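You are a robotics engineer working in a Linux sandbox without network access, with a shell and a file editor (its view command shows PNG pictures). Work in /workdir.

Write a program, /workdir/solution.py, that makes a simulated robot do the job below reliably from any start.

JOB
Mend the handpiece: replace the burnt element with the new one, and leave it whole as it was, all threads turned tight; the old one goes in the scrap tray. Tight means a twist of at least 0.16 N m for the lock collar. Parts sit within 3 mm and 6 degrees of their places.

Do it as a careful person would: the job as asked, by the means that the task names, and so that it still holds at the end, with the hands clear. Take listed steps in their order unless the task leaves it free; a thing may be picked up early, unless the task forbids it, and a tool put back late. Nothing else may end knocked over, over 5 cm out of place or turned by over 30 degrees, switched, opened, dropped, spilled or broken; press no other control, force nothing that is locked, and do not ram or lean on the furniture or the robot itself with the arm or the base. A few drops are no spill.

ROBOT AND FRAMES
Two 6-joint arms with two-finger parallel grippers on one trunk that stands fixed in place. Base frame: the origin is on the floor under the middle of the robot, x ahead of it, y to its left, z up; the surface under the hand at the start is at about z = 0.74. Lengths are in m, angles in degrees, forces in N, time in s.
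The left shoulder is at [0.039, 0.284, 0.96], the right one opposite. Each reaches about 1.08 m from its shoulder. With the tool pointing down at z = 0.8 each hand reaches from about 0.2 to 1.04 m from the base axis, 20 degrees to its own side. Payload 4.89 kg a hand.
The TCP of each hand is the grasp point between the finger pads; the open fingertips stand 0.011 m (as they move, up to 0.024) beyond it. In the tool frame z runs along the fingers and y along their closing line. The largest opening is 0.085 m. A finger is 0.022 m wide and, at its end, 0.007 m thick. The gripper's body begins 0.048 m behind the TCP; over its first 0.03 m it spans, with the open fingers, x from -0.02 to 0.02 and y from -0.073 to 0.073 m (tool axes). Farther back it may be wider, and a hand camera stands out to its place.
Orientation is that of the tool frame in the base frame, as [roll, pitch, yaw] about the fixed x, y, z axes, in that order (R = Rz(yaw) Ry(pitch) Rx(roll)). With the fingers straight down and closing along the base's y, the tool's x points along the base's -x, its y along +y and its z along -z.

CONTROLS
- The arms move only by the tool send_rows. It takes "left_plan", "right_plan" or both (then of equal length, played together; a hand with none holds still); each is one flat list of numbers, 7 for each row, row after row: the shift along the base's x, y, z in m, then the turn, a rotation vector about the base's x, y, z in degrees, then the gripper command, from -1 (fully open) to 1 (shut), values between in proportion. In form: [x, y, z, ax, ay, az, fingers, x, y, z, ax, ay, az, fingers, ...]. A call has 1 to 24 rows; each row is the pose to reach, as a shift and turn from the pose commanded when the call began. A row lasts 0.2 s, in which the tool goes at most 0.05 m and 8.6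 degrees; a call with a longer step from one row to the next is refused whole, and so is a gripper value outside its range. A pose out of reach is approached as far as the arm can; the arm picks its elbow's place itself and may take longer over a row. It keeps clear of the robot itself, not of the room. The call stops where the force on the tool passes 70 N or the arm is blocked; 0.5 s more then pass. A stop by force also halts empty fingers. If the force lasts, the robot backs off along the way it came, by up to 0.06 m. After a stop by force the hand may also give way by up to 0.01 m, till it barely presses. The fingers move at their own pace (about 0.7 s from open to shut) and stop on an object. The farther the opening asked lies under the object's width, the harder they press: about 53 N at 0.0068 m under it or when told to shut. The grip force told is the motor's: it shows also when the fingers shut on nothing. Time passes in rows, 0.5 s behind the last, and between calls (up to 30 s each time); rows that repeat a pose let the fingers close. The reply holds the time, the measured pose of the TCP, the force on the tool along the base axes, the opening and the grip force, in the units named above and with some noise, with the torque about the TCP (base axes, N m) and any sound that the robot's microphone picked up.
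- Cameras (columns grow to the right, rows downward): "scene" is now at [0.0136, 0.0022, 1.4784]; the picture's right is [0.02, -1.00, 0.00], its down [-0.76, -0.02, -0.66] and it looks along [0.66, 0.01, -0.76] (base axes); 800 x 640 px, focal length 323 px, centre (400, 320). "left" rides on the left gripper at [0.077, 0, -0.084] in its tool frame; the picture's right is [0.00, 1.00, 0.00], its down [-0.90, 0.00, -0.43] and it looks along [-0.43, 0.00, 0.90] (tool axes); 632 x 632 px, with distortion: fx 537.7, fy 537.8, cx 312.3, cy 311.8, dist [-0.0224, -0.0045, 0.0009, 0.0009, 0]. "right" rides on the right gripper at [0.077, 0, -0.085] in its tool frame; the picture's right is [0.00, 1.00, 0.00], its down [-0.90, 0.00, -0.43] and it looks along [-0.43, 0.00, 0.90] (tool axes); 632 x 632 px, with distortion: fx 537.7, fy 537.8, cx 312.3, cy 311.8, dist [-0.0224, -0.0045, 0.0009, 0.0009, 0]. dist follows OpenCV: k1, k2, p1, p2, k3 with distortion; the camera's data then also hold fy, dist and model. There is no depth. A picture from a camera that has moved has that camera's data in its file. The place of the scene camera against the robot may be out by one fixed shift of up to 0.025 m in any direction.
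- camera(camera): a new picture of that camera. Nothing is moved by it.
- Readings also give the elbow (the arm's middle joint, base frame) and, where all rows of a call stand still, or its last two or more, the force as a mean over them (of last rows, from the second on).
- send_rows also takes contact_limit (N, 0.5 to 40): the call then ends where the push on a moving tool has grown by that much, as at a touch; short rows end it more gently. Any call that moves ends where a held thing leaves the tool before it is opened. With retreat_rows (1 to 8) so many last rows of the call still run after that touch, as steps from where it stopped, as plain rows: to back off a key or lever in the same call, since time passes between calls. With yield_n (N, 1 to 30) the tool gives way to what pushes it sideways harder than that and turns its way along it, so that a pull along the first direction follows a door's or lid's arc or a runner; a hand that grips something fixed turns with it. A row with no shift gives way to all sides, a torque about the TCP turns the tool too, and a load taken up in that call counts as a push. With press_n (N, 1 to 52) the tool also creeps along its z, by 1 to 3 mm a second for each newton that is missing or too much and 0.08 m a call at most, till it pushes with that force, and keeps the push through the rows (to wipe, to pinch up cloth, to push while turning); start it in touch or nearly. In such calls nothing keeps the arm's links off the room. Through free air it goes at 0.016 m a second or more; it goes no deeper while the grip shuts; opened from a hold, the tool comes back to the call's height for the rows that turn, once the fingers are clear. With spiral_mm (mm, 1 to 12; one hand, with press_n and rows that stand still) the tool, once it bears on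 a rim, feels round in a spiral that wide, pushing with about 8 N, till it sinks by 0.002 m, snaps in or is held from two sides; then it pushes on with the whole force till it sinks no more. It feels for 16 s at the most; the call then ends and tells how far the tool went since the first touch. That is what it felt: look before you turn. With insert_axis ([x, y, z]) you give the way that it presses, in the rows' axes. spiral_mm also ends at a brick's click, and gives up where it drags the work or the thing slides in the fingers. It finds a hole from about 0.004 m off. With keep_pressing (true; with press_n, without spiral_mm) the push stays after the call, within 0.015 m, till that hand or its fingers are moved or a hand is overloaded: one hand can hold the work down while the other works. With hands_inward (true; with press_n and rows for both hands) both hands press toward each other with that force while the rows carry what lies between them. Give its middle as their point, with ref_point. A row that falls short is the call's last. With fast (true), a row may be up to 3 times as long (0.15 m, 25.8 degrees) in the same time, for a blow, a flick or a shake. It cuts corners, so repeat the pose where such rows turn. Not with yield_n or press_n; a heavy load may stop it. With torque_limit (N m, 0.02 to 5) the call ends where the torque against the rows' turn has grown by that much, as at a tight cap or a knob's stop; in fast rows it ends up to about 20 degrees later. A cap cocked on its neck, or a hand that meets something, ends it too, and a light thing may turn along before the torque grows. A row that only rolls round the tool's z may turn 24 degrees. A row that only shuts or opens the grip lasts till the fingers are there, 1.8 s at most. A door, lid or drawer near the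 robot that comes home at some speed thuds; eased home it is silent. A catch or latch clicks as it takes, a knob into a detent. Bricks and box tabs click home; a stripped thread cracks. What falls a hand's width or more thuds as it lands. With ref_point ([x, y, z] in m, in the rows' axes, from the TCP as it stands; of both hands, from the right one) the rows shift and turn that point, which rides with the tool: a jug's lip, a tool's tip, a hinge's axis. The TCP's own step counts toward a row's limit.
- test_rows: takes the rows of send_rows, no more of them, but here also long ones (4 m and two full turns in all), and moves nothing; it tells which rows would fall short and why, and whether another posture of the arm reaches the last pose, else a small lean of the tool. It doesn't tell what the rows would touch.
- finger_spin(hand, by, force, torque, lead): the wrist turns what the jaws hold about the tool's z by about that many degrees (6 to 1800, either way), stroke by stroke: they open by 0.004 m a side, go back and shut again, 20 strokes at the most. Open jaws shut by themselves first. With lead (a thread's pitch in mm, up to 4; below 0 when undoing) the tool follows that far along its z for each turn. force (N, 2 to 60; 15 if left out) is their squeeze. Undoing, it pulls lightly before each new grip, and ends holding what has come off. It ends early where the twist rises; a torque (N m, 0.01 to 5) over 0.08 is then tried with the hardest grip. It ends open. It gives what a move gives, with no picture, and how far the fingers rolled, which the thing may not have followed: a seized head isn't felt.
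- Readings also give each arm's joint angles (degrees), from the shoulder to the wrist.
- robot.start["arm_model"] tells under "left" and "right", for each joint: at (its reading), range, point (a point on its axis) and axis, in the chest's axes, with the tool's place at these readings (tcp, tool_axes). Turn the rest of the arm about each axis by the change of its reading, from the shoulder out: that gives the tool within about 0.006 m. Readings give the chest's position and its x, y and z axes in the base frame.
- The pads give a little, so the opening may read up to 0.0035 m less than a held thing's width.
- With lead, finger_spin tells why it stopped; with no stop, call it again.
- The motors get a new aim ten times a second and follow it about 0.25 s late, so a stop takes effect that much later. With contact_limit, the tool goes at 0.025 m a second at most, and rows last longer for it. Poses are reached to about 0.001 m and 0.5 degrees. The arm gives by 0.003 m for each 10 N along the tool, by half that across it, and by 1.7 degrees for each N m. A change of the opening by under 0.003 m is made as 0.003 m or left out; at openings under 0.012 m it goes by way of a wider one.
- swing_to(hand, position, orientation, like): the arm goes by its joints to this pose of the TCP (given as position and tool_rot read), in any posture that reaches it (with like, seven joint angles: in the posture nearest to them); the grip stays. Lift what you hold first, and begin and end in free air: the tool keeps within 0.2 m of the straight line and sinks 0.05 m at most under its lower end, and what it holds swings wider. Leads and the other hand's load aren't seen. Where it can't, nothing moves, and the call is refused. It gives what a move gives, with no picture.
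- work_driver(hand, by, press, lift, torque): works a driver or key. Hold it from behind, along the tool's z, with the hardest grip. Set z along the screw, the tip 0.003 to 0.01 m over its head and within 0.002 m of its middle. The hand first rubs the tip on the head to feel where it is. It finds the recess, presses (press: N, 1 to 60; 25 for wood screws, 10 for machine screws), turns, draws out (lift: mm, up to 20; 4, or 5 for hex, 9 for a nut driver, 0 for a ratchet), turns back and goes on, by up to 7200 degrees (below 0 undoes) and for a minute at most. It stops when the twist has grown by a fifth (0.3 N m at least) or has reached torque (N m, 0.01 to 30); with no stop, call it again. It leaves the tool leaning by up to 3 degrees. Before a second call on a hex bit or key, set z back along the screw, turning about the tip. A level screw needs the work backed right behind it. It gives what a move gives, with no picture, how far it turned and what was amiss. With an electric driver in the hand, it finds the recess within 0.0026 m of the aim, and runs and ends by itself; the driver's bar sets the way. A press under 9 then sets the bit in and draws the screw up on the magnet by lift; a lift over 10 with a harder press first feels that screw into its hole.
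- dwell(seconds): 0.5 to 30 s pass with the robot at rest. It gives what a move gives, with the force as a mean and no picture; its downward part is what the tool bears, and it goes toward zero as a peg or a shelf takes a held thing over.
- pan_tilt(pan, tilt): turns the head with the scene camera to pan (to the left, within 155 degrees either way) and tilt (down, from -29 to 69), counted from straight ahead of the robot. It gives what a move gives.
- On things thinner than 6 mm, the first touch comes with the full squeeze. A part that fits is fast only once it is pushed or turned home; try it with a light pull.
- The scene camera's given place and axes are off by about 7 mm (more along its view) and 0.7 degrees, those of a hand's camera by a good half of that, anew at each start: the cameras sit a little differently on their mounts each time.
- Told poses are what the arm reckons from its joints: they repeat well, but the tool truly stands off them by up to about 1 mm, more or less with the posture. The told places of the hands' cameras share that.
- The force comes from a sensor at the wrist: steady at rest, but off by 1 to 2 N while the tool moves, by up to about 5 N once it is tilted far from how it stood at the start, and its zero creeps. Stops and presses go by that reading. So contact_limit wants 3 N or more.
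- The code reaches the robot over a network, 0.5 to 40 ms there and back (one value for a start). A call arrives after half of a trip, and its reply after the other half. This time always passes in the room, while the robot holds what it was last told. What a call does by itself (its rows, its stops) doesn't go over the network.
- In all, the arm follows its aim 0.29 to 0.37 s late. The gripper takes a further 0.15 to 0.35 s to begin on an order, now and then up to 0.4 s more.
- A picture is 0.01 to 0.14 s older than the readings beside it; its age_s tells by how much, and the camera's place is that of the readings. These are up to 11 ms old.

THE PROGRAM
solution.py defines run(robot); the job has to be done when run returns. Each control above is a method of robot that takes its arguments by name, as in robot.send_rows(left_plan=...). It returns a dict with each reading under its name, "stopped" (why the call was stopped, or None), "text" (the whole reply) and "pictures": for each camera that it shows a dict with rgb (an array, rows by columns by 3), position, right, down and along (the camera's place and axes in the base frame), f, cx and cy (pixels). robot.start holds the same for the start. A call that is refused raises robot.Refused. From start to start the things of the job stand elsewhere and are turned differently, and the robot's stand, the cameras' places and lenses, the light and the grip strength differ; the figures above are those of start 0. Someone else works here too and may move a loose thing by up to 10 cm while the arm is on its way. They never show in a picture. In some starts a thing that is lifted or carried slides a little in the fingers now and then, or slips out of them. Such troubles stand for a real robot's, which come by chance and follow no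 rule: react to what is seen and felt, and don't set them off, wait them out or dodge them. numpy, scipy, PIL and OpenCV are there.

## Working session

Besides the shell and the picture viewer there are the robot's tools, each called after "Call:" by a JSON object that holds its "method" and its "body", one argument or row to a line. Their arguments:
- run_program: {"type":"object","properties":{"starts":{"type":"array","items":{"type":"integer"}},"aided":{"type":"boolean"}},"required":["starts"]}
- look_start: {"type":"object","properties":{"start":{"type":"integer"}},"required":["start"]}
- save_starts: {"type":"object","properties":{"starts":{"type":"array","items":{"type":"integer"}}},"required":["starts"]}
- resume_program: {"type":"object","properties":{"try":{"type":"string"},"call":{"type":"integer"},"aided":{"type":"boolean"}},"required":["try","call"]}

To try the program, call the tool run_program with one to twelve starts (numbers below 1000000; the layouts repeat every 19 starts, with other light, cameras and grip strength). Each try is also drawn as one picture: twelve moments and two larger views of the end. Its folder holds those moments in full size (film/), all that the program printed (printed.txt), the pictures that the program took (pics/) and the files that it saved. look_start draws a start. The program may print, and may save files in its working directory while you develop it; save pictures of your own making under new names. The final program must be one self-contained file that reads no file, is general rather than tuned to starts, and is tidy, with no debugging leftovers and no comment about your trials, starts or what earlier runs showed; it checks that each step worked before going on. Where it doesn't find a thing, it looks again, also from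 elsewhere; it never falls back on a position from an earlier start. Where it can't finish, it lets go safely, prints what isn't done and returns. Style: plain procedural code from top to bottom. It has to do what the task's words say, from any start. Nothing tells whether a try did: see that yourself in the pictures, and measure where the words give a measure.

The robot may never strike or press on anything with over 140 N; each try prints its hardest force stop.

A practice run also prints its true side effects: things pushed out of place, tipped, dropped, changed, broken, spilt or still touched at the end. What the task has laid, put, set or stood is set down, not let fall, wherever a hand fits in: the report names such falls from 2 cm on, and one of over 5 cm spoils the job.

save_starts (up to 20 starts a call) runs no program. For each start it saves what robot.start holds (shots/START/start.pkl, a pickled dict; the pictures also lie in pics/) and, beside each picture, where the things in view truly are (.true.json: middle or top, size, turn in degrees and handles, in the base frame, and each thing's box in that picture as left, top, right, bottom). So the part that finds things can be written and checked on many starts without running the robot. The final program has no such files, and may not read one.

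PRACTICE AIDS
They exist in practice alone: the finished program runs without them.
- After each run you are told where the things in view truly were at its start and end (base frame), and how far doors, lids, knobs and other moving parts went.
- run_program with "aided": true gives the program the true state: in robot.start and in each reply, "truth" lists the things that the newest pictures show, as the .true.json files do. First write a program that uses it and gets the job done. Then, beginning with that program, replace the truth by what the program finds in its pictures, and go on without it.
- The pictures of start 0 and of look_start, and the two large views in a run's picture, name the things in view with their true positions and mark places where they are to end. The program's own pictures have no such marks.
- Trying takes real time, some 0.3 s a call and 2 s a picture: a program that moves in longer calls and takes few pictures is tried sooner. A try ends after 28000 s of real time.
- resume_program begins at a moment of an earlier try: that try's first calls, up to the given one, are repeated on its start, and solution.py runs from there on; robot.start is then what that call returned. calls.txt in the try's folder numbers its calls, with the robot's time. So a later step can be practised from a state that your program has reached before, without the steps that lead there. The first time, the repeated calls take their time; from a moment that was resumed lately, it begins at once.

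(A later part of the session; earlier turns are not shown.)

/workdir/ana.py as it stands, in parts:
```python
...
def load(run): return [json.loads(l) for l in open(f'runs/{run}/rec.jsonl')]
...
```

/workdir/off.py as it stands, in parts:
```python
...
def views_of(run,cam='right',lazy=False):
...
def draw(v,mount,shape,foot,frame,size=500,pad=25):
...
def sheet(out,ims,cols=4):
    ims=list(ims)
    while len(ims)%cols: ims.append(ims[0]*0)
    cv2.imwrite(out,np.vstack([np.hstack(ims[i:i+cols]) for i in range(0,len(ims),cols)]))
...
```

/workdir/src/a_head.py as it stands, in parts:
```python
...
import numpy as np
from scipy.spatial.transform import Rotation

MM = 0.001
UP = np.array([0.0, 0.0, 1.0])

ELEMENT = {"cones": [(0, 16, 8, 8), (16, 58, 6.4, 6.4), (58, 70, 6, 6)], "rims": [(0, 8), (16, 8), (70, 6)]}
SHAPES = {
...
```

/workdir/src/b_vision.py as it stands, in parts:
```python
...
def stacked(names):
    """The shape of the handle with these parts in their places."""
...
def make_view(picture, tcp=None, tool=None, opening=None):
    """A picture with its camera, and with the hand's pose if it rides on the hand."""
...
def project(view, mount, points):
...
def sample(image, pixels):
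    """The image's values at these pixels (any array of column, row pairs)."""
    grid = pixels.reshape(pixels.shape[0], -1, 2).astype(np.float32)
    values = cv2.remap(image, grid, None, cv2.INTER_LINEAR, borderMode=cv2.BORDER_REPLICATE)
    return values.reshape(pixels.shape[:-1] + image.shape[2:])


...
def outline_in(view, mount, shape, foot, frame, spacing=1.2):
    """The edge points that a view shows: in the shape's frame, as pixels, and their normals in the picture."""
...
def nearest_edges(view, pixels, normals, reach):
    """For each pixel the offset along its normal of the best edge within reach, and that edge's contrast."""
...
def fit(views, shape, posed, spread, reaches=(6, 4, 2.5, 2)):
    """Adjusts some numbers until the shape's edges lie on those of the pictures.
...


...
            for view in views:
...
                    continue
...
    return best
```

View /workdir/v/a.png

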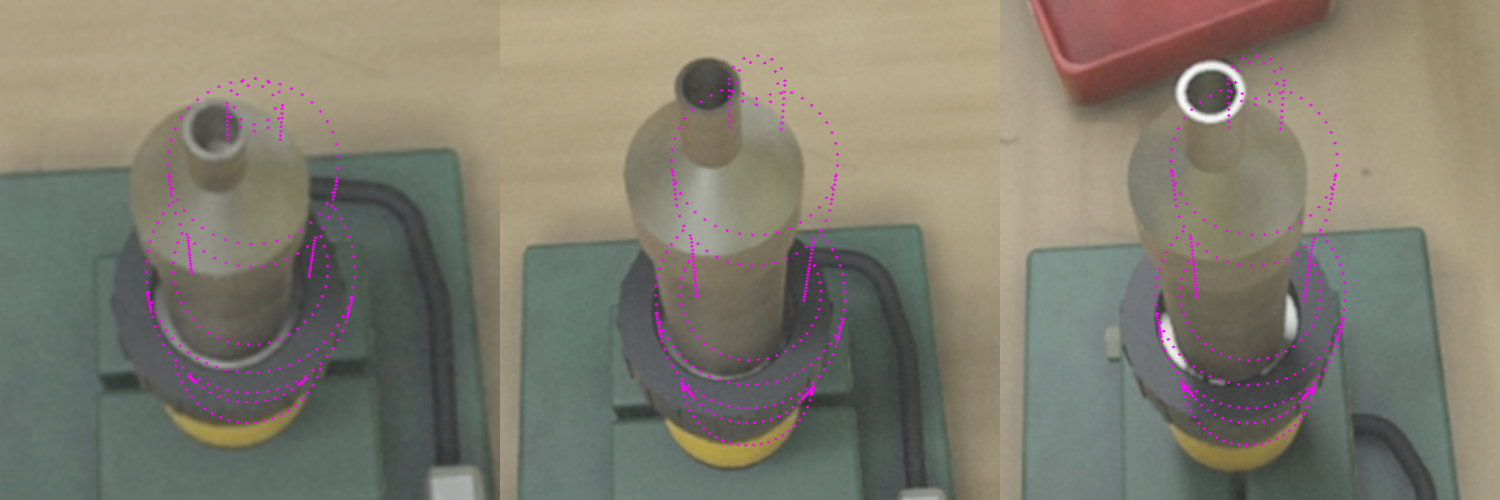

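```bash
cd /workdir; cat >> src/b_vision.py <<'EOF'


def edge_maps(view):
    """For eight directions, how clearly an edge runs across that direction near each pixel (0 to 1)."""
    if "edges" not in view:
        rgb = cv2.GaussianBlur(view["rgb"], (0, 0), 0.7)
        scale = 0.25 / np.sqrt((rgb.mean(2) + 20) / 150)
        gx, gy = cv2.Sobel(rgb, cv2.CV_32F, 1, 0), cv2.Sobel(rgb, cv2.CV_32F, 0, 1)
        xx, xy, yy = (gx * gx).sum(2), (gx * gy).sum(2), (gy * gy).sum(2)
        contrast, direction = np.sqrt(xx + yy) * scale, np.arctan2(2 * xy, xx - yy) / 2
        crest = contrast / (cv2.dilate(contrast, np.ones((5, 5))) + 1e-6)
        strength = np.clip((contrast - 2) / 6, 0, 1) * crest ** 2
        maps = [strength * np.cos(direction - k * np.pi / 8) ** 8 for k in range(8)]
        view["edges"] = np.stack([cv2.GaussianBlur(cv2.dilate(m, np.ones((3, 3))), (0, 0), 1) for m in maps])
    return view["edges"]


def scan(views, mount, shape, foot, frame, reach, step=0.001):
    """Slides the shape level around a place. Returns the best match with the pictures' edges and its foot."""
    tiles = int(np.ceil(reach / 0.016))
    half = reach / tiles
    line = np.arange(-half, half + step / 2, step)
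    shifts = np.array([[x, y, 0] for x in line for y in line])
    best = (0.0, foot)
    for i in range(tiles):
        for j in range(tiles):
            centre = foot + [(2 * i + 1) * half - reach, (2 * j + 1) * half - reach, 0]
            total, count = np.zeros(len(shifts)), 10
            for view in views:
                local, pixels, normals = outline_in(view, mount, shape, centre, frame, 2.0)
                if not len(local):
                    continue
                maps = edge_maps(view)
                middle = centre + frame @ local.mean(0)
                moved = project(view, mount, middle + shifts) - project(view, mount, middle)
                columns = np.clip(np.rint(pixels[:, 0] + moved[:, :1]).astype(int), 0, maps.shape[2] - 1)
                rows = np.clip(np.rint(pixels[:, 1] + moved[:, 1:]).astype(int), 0, maps.shape[1] - 1)
                ways = np.rint(np.arctan2(normals[:, 1], normals[:, 0]) * 8 / np.pi).astype(int) % 8
                total += (maps[ways, rows, columns] - 0.5 * maps[(ways + 4) % 8, rows, columns]).sum(1)
                count += len(local)
            if total.max() / count > best[0]:
                best = (total.max() / count, centre + shifts[total.argmax()])
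    return best
EOF
cat > t2.py <<'EOF'
from off import *
V=views_of('014_start2','left')
A=np.array([0.569,-0.097,0.74]); Z=np.zeros(6)
print([(v['n']) for v in V])
sh=stacked(['barrel','collar','nozzle'])
def rect(v,A,z0,z1,shape,s=8):
    xs=np.arange(-25,25,1/s); zs=np.arange(z1,z0,-1/s)
    P=A+np.stack([np.tile(xs,(len(zs),1)),0*np.tile(xs,(len(zs),1)),np.tile(zs[:,None],(1,len(xs)))],-1)*MM
    im=cv2.remap(cv2.imread(v['file']),project(v,Z,P).astype(np.float32),None,cv2.INTER_CUBIC)
    im=(255*(im/255)**0.6).astype(np.uint8)
    for z in range(z0,z1,2):
        y=int((z1-z)*s); cv2.line(im,(0,y),(18 if z%10==0 else 8,y),(0,0,255),1)
        if z%10==0: cv2.putText(im,str(z),(8,y-2),0,0.4,(0,0,255))
    for x in range(-20,21,5): cv2.line(im,(int((x+25)*s),0),(int((x+25)*s),12),(0,0,255)); cv2.line(im,(int((x+25)*s),len(zs)-12),(int((x+25)*s),len(zs)),(0,0,255))
    return im
best=max(((fit([V[0]],sh,lambda x:(A+[dx,0,dz]+x[:3],np.eye(3),Z),[.003,.003,.003]),dx,dz) for dx in(-.004,0,.004) for dz in (-.006,-.003,0,.003,.006)),key=lambda t:t[0][1])
print(best); A1=A+[best[1],0,best[2]]+best[0][0]
sheet('v/a.png',[rect(V[0],A1,110,232,sh),rect(V[3],A1,70,192,sh),rect(V[8],A1,150,272,sh),rect(V[2],A1,40,162,sh)],4)
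EOF
python3 t2.py
```

```text
[4, 134, 146, 159, 162, 177, 179, 194, 196, 211, 213, 228, 230, 278, 281, 286]
((array([ 0.,  0., -0.]), 0.6266433000564575), 0, 0.003)
```

View /workdir/v/a.png

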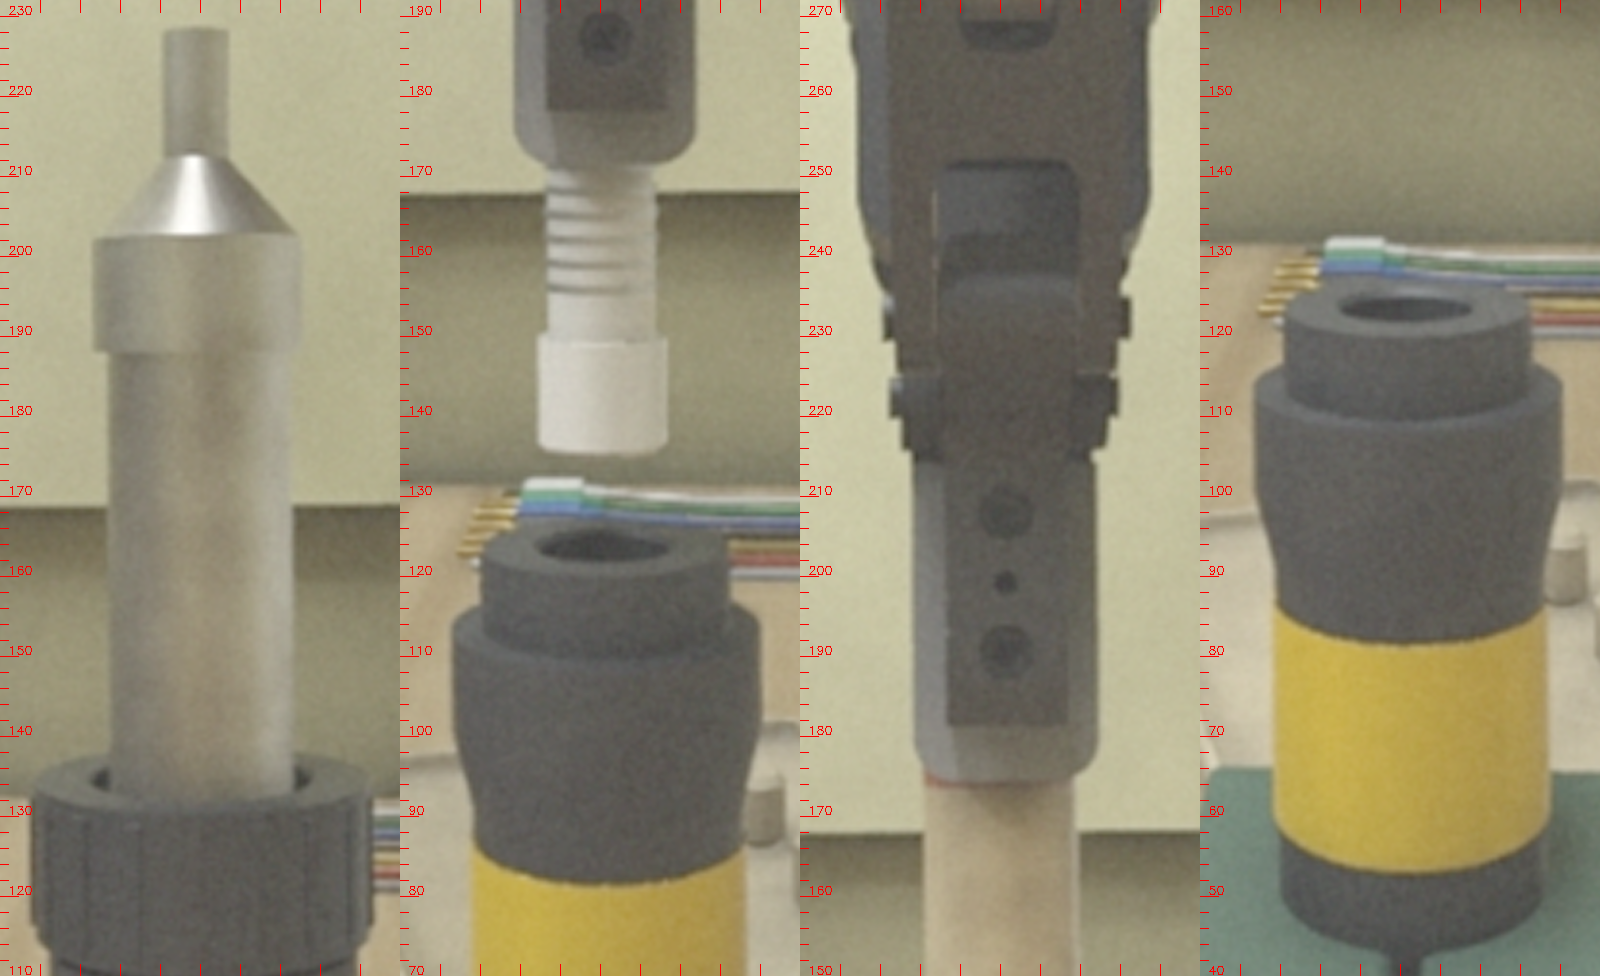

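```bash
cd /workdir; python3 - <<'EOF'
s=open('src/a_head.py').read()
i=s.index('ELEMENT ='); j=s.index('PARTS =')
s=s[:i]+'''ELEMENT = {"cones": [(0, 14, 8, 8), (14, 70, 6.6, 6.6)], "rims": [(0, 8), (14, 8), (70, 6.6)]}
SHAPES = {
    "handle": {"cones": [(62, 88, 17.2, 17.2), (88, 99, 17, 19.2), (99, 114, 19.2, 19.2), (114, 124, 15.4, 15.4)],
               "rims": [(62, 17.2), (88, 17.2), (114, 19.2), (124, 15.4), (124, 8.4)]},
    "burnt element": ELEMENT,
    "new element": ELEMENT,
    "sleeve": {"cones": [(0, 50, 9.6, 9.6)], "rims": [(0, 9.6), (0, 8.5), (50, 9.6), (50, 8.5)]},
    "ring": {"cones": [(0, 12, 9.6, 9.6)], "rims": [(0, 9.6), (0, 7.1), (12, 9.6), (12, 7.1)]},
    "barrel": {"cones": [(0, 2, 14.5, 14.5), (2, 76, 11.4, 11.4)],
               "rims": [(0, 14.5), (0, 10.2), (2, 14.5), (2, 11.4), (76, 11.4), (76, 10.2)]},
    "collar": {"cones": [(0, 19, 20.6, 20.6)], "rims": [(0, 20.3), (0, 16), (19, 20.3), (19, 13.7)]},
    "nozzle": {"cones": [(0, 14, 13.1, 13.1), (14, 24, 13.1, 4), (24, 40, 4, 4)],
               "rims": [(0, 13.1), (0, 11.8), (14, 13.1), (24, 4), (40, 4), (40, 3)]},
}
'''+s[j:]
open('src/a_head.py','w').write(s)
EOF
cat >> src/b_vision.py <<'EOF'


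def solve_mount(views, shape, foot):
    """The error of the hand camera's mount and the shape's place, from views all round it.

    Returns the mount, the shape's foot and the share of its outline that met an edge.
    """
    plain = np.zeros(6)
    marks = np.array([[0.015, 0, 0.13], [-0.015, 0, 0.13], [0, 0.01, 0.21], [0, -0.01, 0.21]])
    seen = []
    for view in views:
        place = max((scan([view], plain, shape, foot + lift * UP, LEVEL, 0.016) for lift in (-0.005, 0, 0.005)),
                    key=lambda found: found[0])[1]
        shift, _ = fit([view], shape, lambda x: (place + x, LEVEL, plain), [0.003] * 3)
        seen.append(project(view, plain, place + shift + marks))
    spread = np.array([0.01, 0.01, 0.002] + [0.004] * 3 + [0.008] * 3)

    def misses(x):
        errors = [project(view, x[3:], foot + x[:3] + marks) - pixels for view, pixels in zip(views, seen)]
        return np.concatenate([np.ravel(errors), x / spread])

    rough = least_squares(misses, np.zeros(9), x_scale=spread, loss="soft_l1").x
    fine, share = fit(views, shape, lambda x: (foot + (rough + x)[:3], LEVEL, (rough + x)[3:]), spread,
                      (4, 3, 2, 2, 1.5))
    return (rough + fine)[3:], foot + (rough + fine)[:3], share
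EOF
sed -i 's/^from scipy.spatial.transform import Rotation/from scipy.optimize import least_squares\n&/; s/^UP = .*/&\nLEVEL = np.eye(3)/' src/a_head.py
cat > t1.py <<'EOF'
from off import *
import pickle,time,collections
cal={}; obs=collections.defaultdict(list)
TN={'nozzle':'air nozzle','collar':'lock collar','barrel':'steel barrel','ring':'guide ring','sleeve':'mica sleeve','new element':'new element','burnt element':'burnt element'}
for s in range(1,9):
    V=views_of(f'014_start{s}')
    A=np.array(V[0]['truth']['lock collar']['centre']); A[2]=0.74
    sh=stacked(['barrel','collar','nozzle'])
    t=time.time()
    m,F,share=solve_mount(V[:5],sh,A)
    print(s,(F-A)*1e3,m*1e3,round(share,2),round(time.time()-t,1)); cal[s]=(F,m)
    if s==4: continue
    for v in V:
        if v['grip']>5: continue
        for n,tn in TN.items():
            t=v['truth'].get(tn)
            if t and t['tilt']==0 and t['foot_top_z'][0]<0.75 and np.linalg.norm(np.array(t['centre'])-v['tcp'])<0.13 and np.linalg.norm((np.array(t['centre'])-v['tcp'])[:2])<0.01:
                f=np.array(t['centre'][:2]+[t['foot_top_z'][0]])
                sc,f1=scan([v],m,SHAPES[n],f,LEVEL,0.006)
                x,sh_=fit([v],SHAPES[n],lambda x:(f1+x,LEVEL,m),[.003]*3,(3,2,2))
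                obs[n].append((v,m,f1+x,(f1+x-f)*1e3,sc,sh_))
ims=[]
for n,o in obs.items():
    e=np.array([k[3] for k in o]); print(n,len(o),e.mean(0),e.std(0),'score',np.percentile([k[4] for k in o],[0,50]),'share',np.percentile([k[5] for k in o],[0,50]))
    for rim in SHAPES[n]['rims']:
        rows=[];rhs=[]
        for v,m,f,*_ in o:
            loc,px,nr=outline_in(v,m,{'cones':[],'covers':SHAPES[n]['cones'],'rims':[rim]},f,LEVEL)
            if len(loc)<3: continue
            off,c=nearest_edges(v,px,nr,2.5); rad=loc*[1,1,0]/(rim[1]*MM)
            J=((project(v,m,f+loc+rad*MM)-px)*nr).sum(1); rhs+=list((off/J)[c>5])
        if rhs: print('   ',rim,np.percentile(rhs,[25,50,75]),len(rhs))
    v,m,f,*_=o[2]; ims.append(draw(v,m,SHAPES[n],f,LEVEL,380))
sheet('v/a.png',ims)
pickle.dump(cal,open('cal.pkl','wb'))
EOF
python3 t1.py
```

```text
1 [ 0.   -0.15  0.64] [-0.04  2.4   6.1  -4.37 -5.7  -2.52] 0.68 1.4
2 [0.63 0.24 0.26] [-6.04  3.7   6.82 -6.43 -3.12 -0.72] 0.71 1.3
3 [-0.32 -0.43  0.53] [-3.5  -1.75  1.93 -7.16  0.75  0.14] 0.74 1.2
4 [ 0.07 -0.89  0.6 ] [-1.99 -0.24  2.22 -0.36  0.85  1.14] 0.72 1.3
5 [0.57 1.09 0.3 ] [-1.39  0.48  6.65  2.76  0.36  0.56] 0.72 1.3
6 [ 0.76 -0.27 -0.77] [-3.17 -5.78 -5.76  0.02  7.94  4.44] 0.75 1.3
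7 [-0.24  0.6   0.46] [ 4.96  1.65  3.26  3.72  1.17 -0.86] 0.73 1.2
8 [-1.22  1.15 -0.75] [ 2.02  0.21 -2.95  2.86  1.27  0.82] 0.72 1.3
nozzle 13 [ 0.23  0.02 -0.2 ] [0.64 0.23 0.52] score [0.51 0.54] share [0.69 0.76]
    (0, 13.1) [-0.05 -0.01  0.02] 270
    (14, 13.1) [-0.05 -0.01  0.03] 582
    (24, 4) [0.12 0.15 0.17] 143
    (40, 4) [0.06 0.1  0.15] 260
    (40, 3) [0.28 0.33 0.36] 91
collar 13 [-1.11  0.3   1.89] [1.17 0.48 1.4 ] score [0.53 0.56] share [0.39 0.58]
    (19, 20.3) [0.01 0.31 0.68] 1173
    (19, 13.7) [-0.15 -0.01  0.1 ] 811
barrel 14 [ 0.75  0.26 -1.19] [0.62 0.51 0.48] score [0.66 0.67] share [0.9  0.93]
    (0, 14.5) [-0.49 -0.12  0.04] 490
    (2, 14.5) [-0.13 -0.04  0.06] 665
    (2, 11.4) [-0.03  0.02  0.09] 393
    (76, 11.4) [-0.01  0.02  0.05] 826
    (76, 10.2) [-0.03 -0.01  0.01] 705
ring 14 [ 0.57  0.24 -1.44] [0.45 0.44 0.47] score [0.59 0.63] share [0.75 0.8 ]
    (0, 9.6) [-0.08 -0.02  0.  ] 326
    (12, 9.6) [-0.03  0.    0.03] 649
    (12, 7.1) [-0.39 -0.13  0.22] 518
sleeve 14 [ 0.27  0.15 -0.96] [0.69 0.43 0.52] score [0.44 0.47] share [0.7  0.82]
    (0, 9.6) [-0.03  0.03  0.08] 231
    (50, 9.6) [-0.06 -0.02  0.02] 496
    (50, 8.5) [-0.3  -0.15 -0.07] 616
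burnt element 7 [ 0.39 -0.1  -1.55] [0.8  0.73 1.54] score [0.6  0.64] share [0.5  0.59]
    (0, 8) [-0.42 -0.28 -0.15] 138
    (14, 8) [-0.1  -0.    0.13] 186
    (70, 6.6) [-0.08 -0.02  0.06] 217
new element 7 [ 0.34  0.26 -1.4 ] [0.58 0.44 1.61] score [0.5  0.51] share [0.53 0.62]
    (0, 8) [-0.16  0.2   0.54] 124
    (14, 8) [-0.22 -0.07  0.01] 189
    (70, 6.6) [-0.04  0.02  0.07] 215
```

View /workdir/v/a.png

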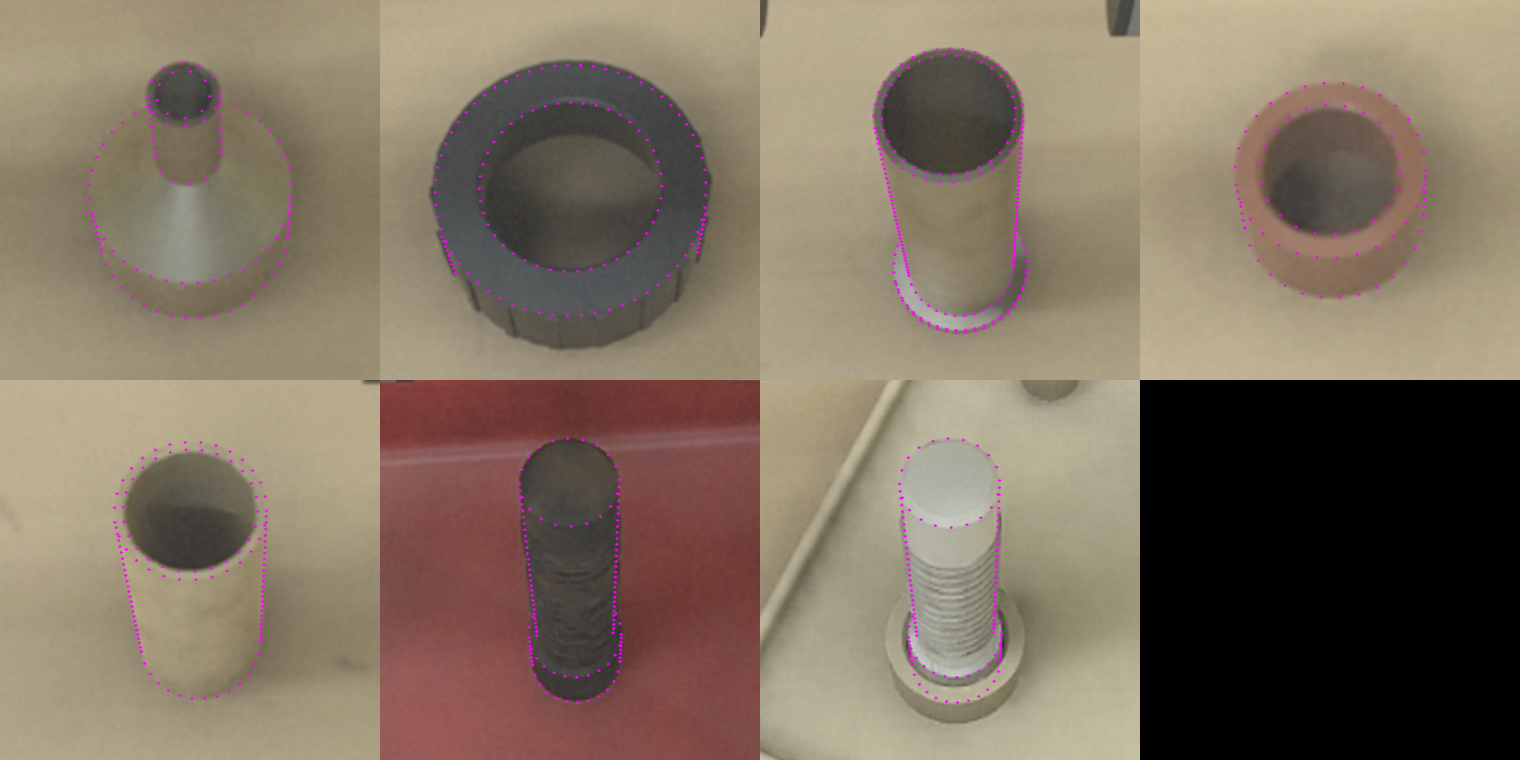

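```bash
cd /workdir; python3 - <<'EOF'
from ana import *
for s in (5,6,7):
    L=load(f'014_start{s}')
    for c in L:
        if 'spiral_mm' in c['kw'] or any('snap' in e for e in c['r']['extra']):
            r=c['r']; p=[k for k in L[:c['n']] if 'right_position' in k['r']][-1]['r']; nx=[k for k in L[c['n']+1:] if 'right_position' in k['r']][0]['r']
            print(s,c['n'],c['kw'].get('press_n'),round(r['clock']-p['clock']),np.round((np.array(r['right_position'])-p['right_position'])*1e3,1),np.round((np.array(nx['right_position'])-r['right_position'])*1e3,1),r['right_tool_rot'],r['right_force'],r['extra'],[k for k in r if not k.startswith(('left','right','chest','head','clock','truth','extra','pics','stopped'))])
EOF
cat > t3.py <<'EOF'
from off import *
import pickle
ims=[]
for s in (1,8,9,11,15,3):
    d=pickle.load(open(f'shots/{s}/start.pkl','rb')); v=make_view(d['pictures']['scene'])
    t={x['name']:x for x in json.load(open(f'shots/{s}/pics/000_scene.true.json'))['things']}; A=np.array(t['lock collar']['centre']); A[2]=.74
    g=np.stack(np.meshgrid(np.arange(.45,-.4,-.0025),np.arange(.65,-.65,-.0025),[0],indexing='ij'),-1)[:,:,0]+A
    im=sample(v['rgb'],project(v,np.zeros(6),g))[:,:,::-1].astype(np.uint8).copy()
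    im[20::40,::4]=255; im[::4,20::40]=255
    ims.append(im)
sheet('v/a.png',ims,3)
EOF
python3 t3.py
```

```text
5 168 35 10 [-0.7  0.9 -8.8] [ 0.1 -0.1  0. ] [-179.7, 1.8, -179.9] [-1.1, -0.8, 2.2] ['the right tool went since the first touch: [-0.0006, 0.0007, -0.0014]', 'heard: snap', 'stopped in row 4 (right hand): it sank and bears again, or is held from two sides; the commanded pose is now the measured one'] ['the right tool went since the first touch', 'heard']
5 203 8 3 [ 0.4  0.4 -8.9] [ 0.  -0.1  0. ] [179.9, -0.1, -179.9] [0.2, 0.0, 1.6] ['the right tool went since the first touch: [0.0007, 0.0002, 0.0]', 'heard: pop', 'stopped in row 4 (right hand): it sank and bears again, or is held from two sides; the commanded pose is now the measured one'] ['the right tool went since the first touch', 'heard']
5 205 None 2 [ 0.  -0.1  0. ] [-0.4 -0.1 80.2] [179.9, -0.1, -179.9] [0.2, 0.1, 0.6] ['heard: snap'] ['heard']
5 288 35 6 [  0.6   0.2 -41.4] [0. 0. 0.] [179.8, -0.1, 176.8] [-0.1, -0.1, 2.4] ['the right tool went since the first touch: [0.0007, 0.0002, -0.0411]', 'heard: snap', 'stopped in row 4 (right hand): it sank and bears again, or is held from two sides; the commanded pose is now the measured one'] ['the right tool went since the first touch', 'heard']
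6 160 35 9 [ 1.   0.1 -8.4] [0. 0. 0.] [-179.9, -1.8, -179.9] [-3.0, -0.4, 0.3] ['the right tool went since the first touch: [0.0011, 0.0, -0.0013]', 'heard: snap', 'stopped in row 4 (right hand): it sank and bears again, or is held from two sides; the commanded pose is now the measured one'] ['the right tool went since the first touch', 'heard']
6 290 35 9 [-0.3  3.6 -1.3] [ 0.3 -0.3  0. ] [-179.6, -0.3, -162.8] [-0.1, 0.0, 0.9] ['the right tool went since the first touch: [-0.0001, 0.0034, -0.001]', 'stopped in row 4 (right hand): it sank and bears again, or is held from two sides; the commanded pose is now the measured one'] ['the right tool went since the first touch']
7 96 None 1 [ 0.  -0.5 25.4] [-170.2   40.    -0.5] [-179.8, 0.1, 179.8] [0.0, -0.4, -0.4] ['heard: snap'] ['heard']
7 128 None 1 [ 0.2  0.5 -0.1] [0. 0. 0.] [-179.9, 0.1, 179.8] [0.7, 4.2, -3.6] ['heard: snap'] ['heard']
7 161 35 8 [-1.1 -0.1 -1.5] [ 0.9  0.  -0.4] [179.8, 1.4, -179.4] [0.6, 0.6, 0.5] ['the right tool went since the first touch: [-0.0008, -0.0002, -0.0013]', 'heard: snap', 'stopped in row 4 (right hand): it sank and bears again, or is held from two sides; the commanded pose is now the measured one'] ['the right tool went since the first touch', 'heard']
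7 179 8 4 [ 0.5 -2.  -4.4] [0. 0. 0.] [179.8, 0.3, 179.7] [0.3, 0.3, 0.0] ['the right tool went since the first touch: [0.0003, -0.0014, -0.0043]', 'stopped in row 4 (right hand): it sank and bears again, or is held from two sides; the commanded pose is now the measured one'] ['the right tool went since the first touch']
7 197 8 17 [  0.9   1.  -10.3] [-0.1 -0.1  0.2] [180.0, 0.1, -179.9] [-2.0, -0.8, 7.1] ['the right tool went since the first touch: [0.0007, 0.0011, -0.01]'] ['the right tool went since the first touch']
7 286 35 10 [  0.7   0.1 -45.4] [ 0.4 -0.1  0. ] [-179.5, 0.6, 178.2] [0.2, 0.5, 0.0] ['the right tool went since the first touch: [0.0002, -0.0001, -0.0428]', 'heard: snap', 'stopped in row 4 (right hand): it sank and bears again, or is held from two sides; the commanded pose is now the measured one'] ['the right tool went since the first touch', 'heard']
```

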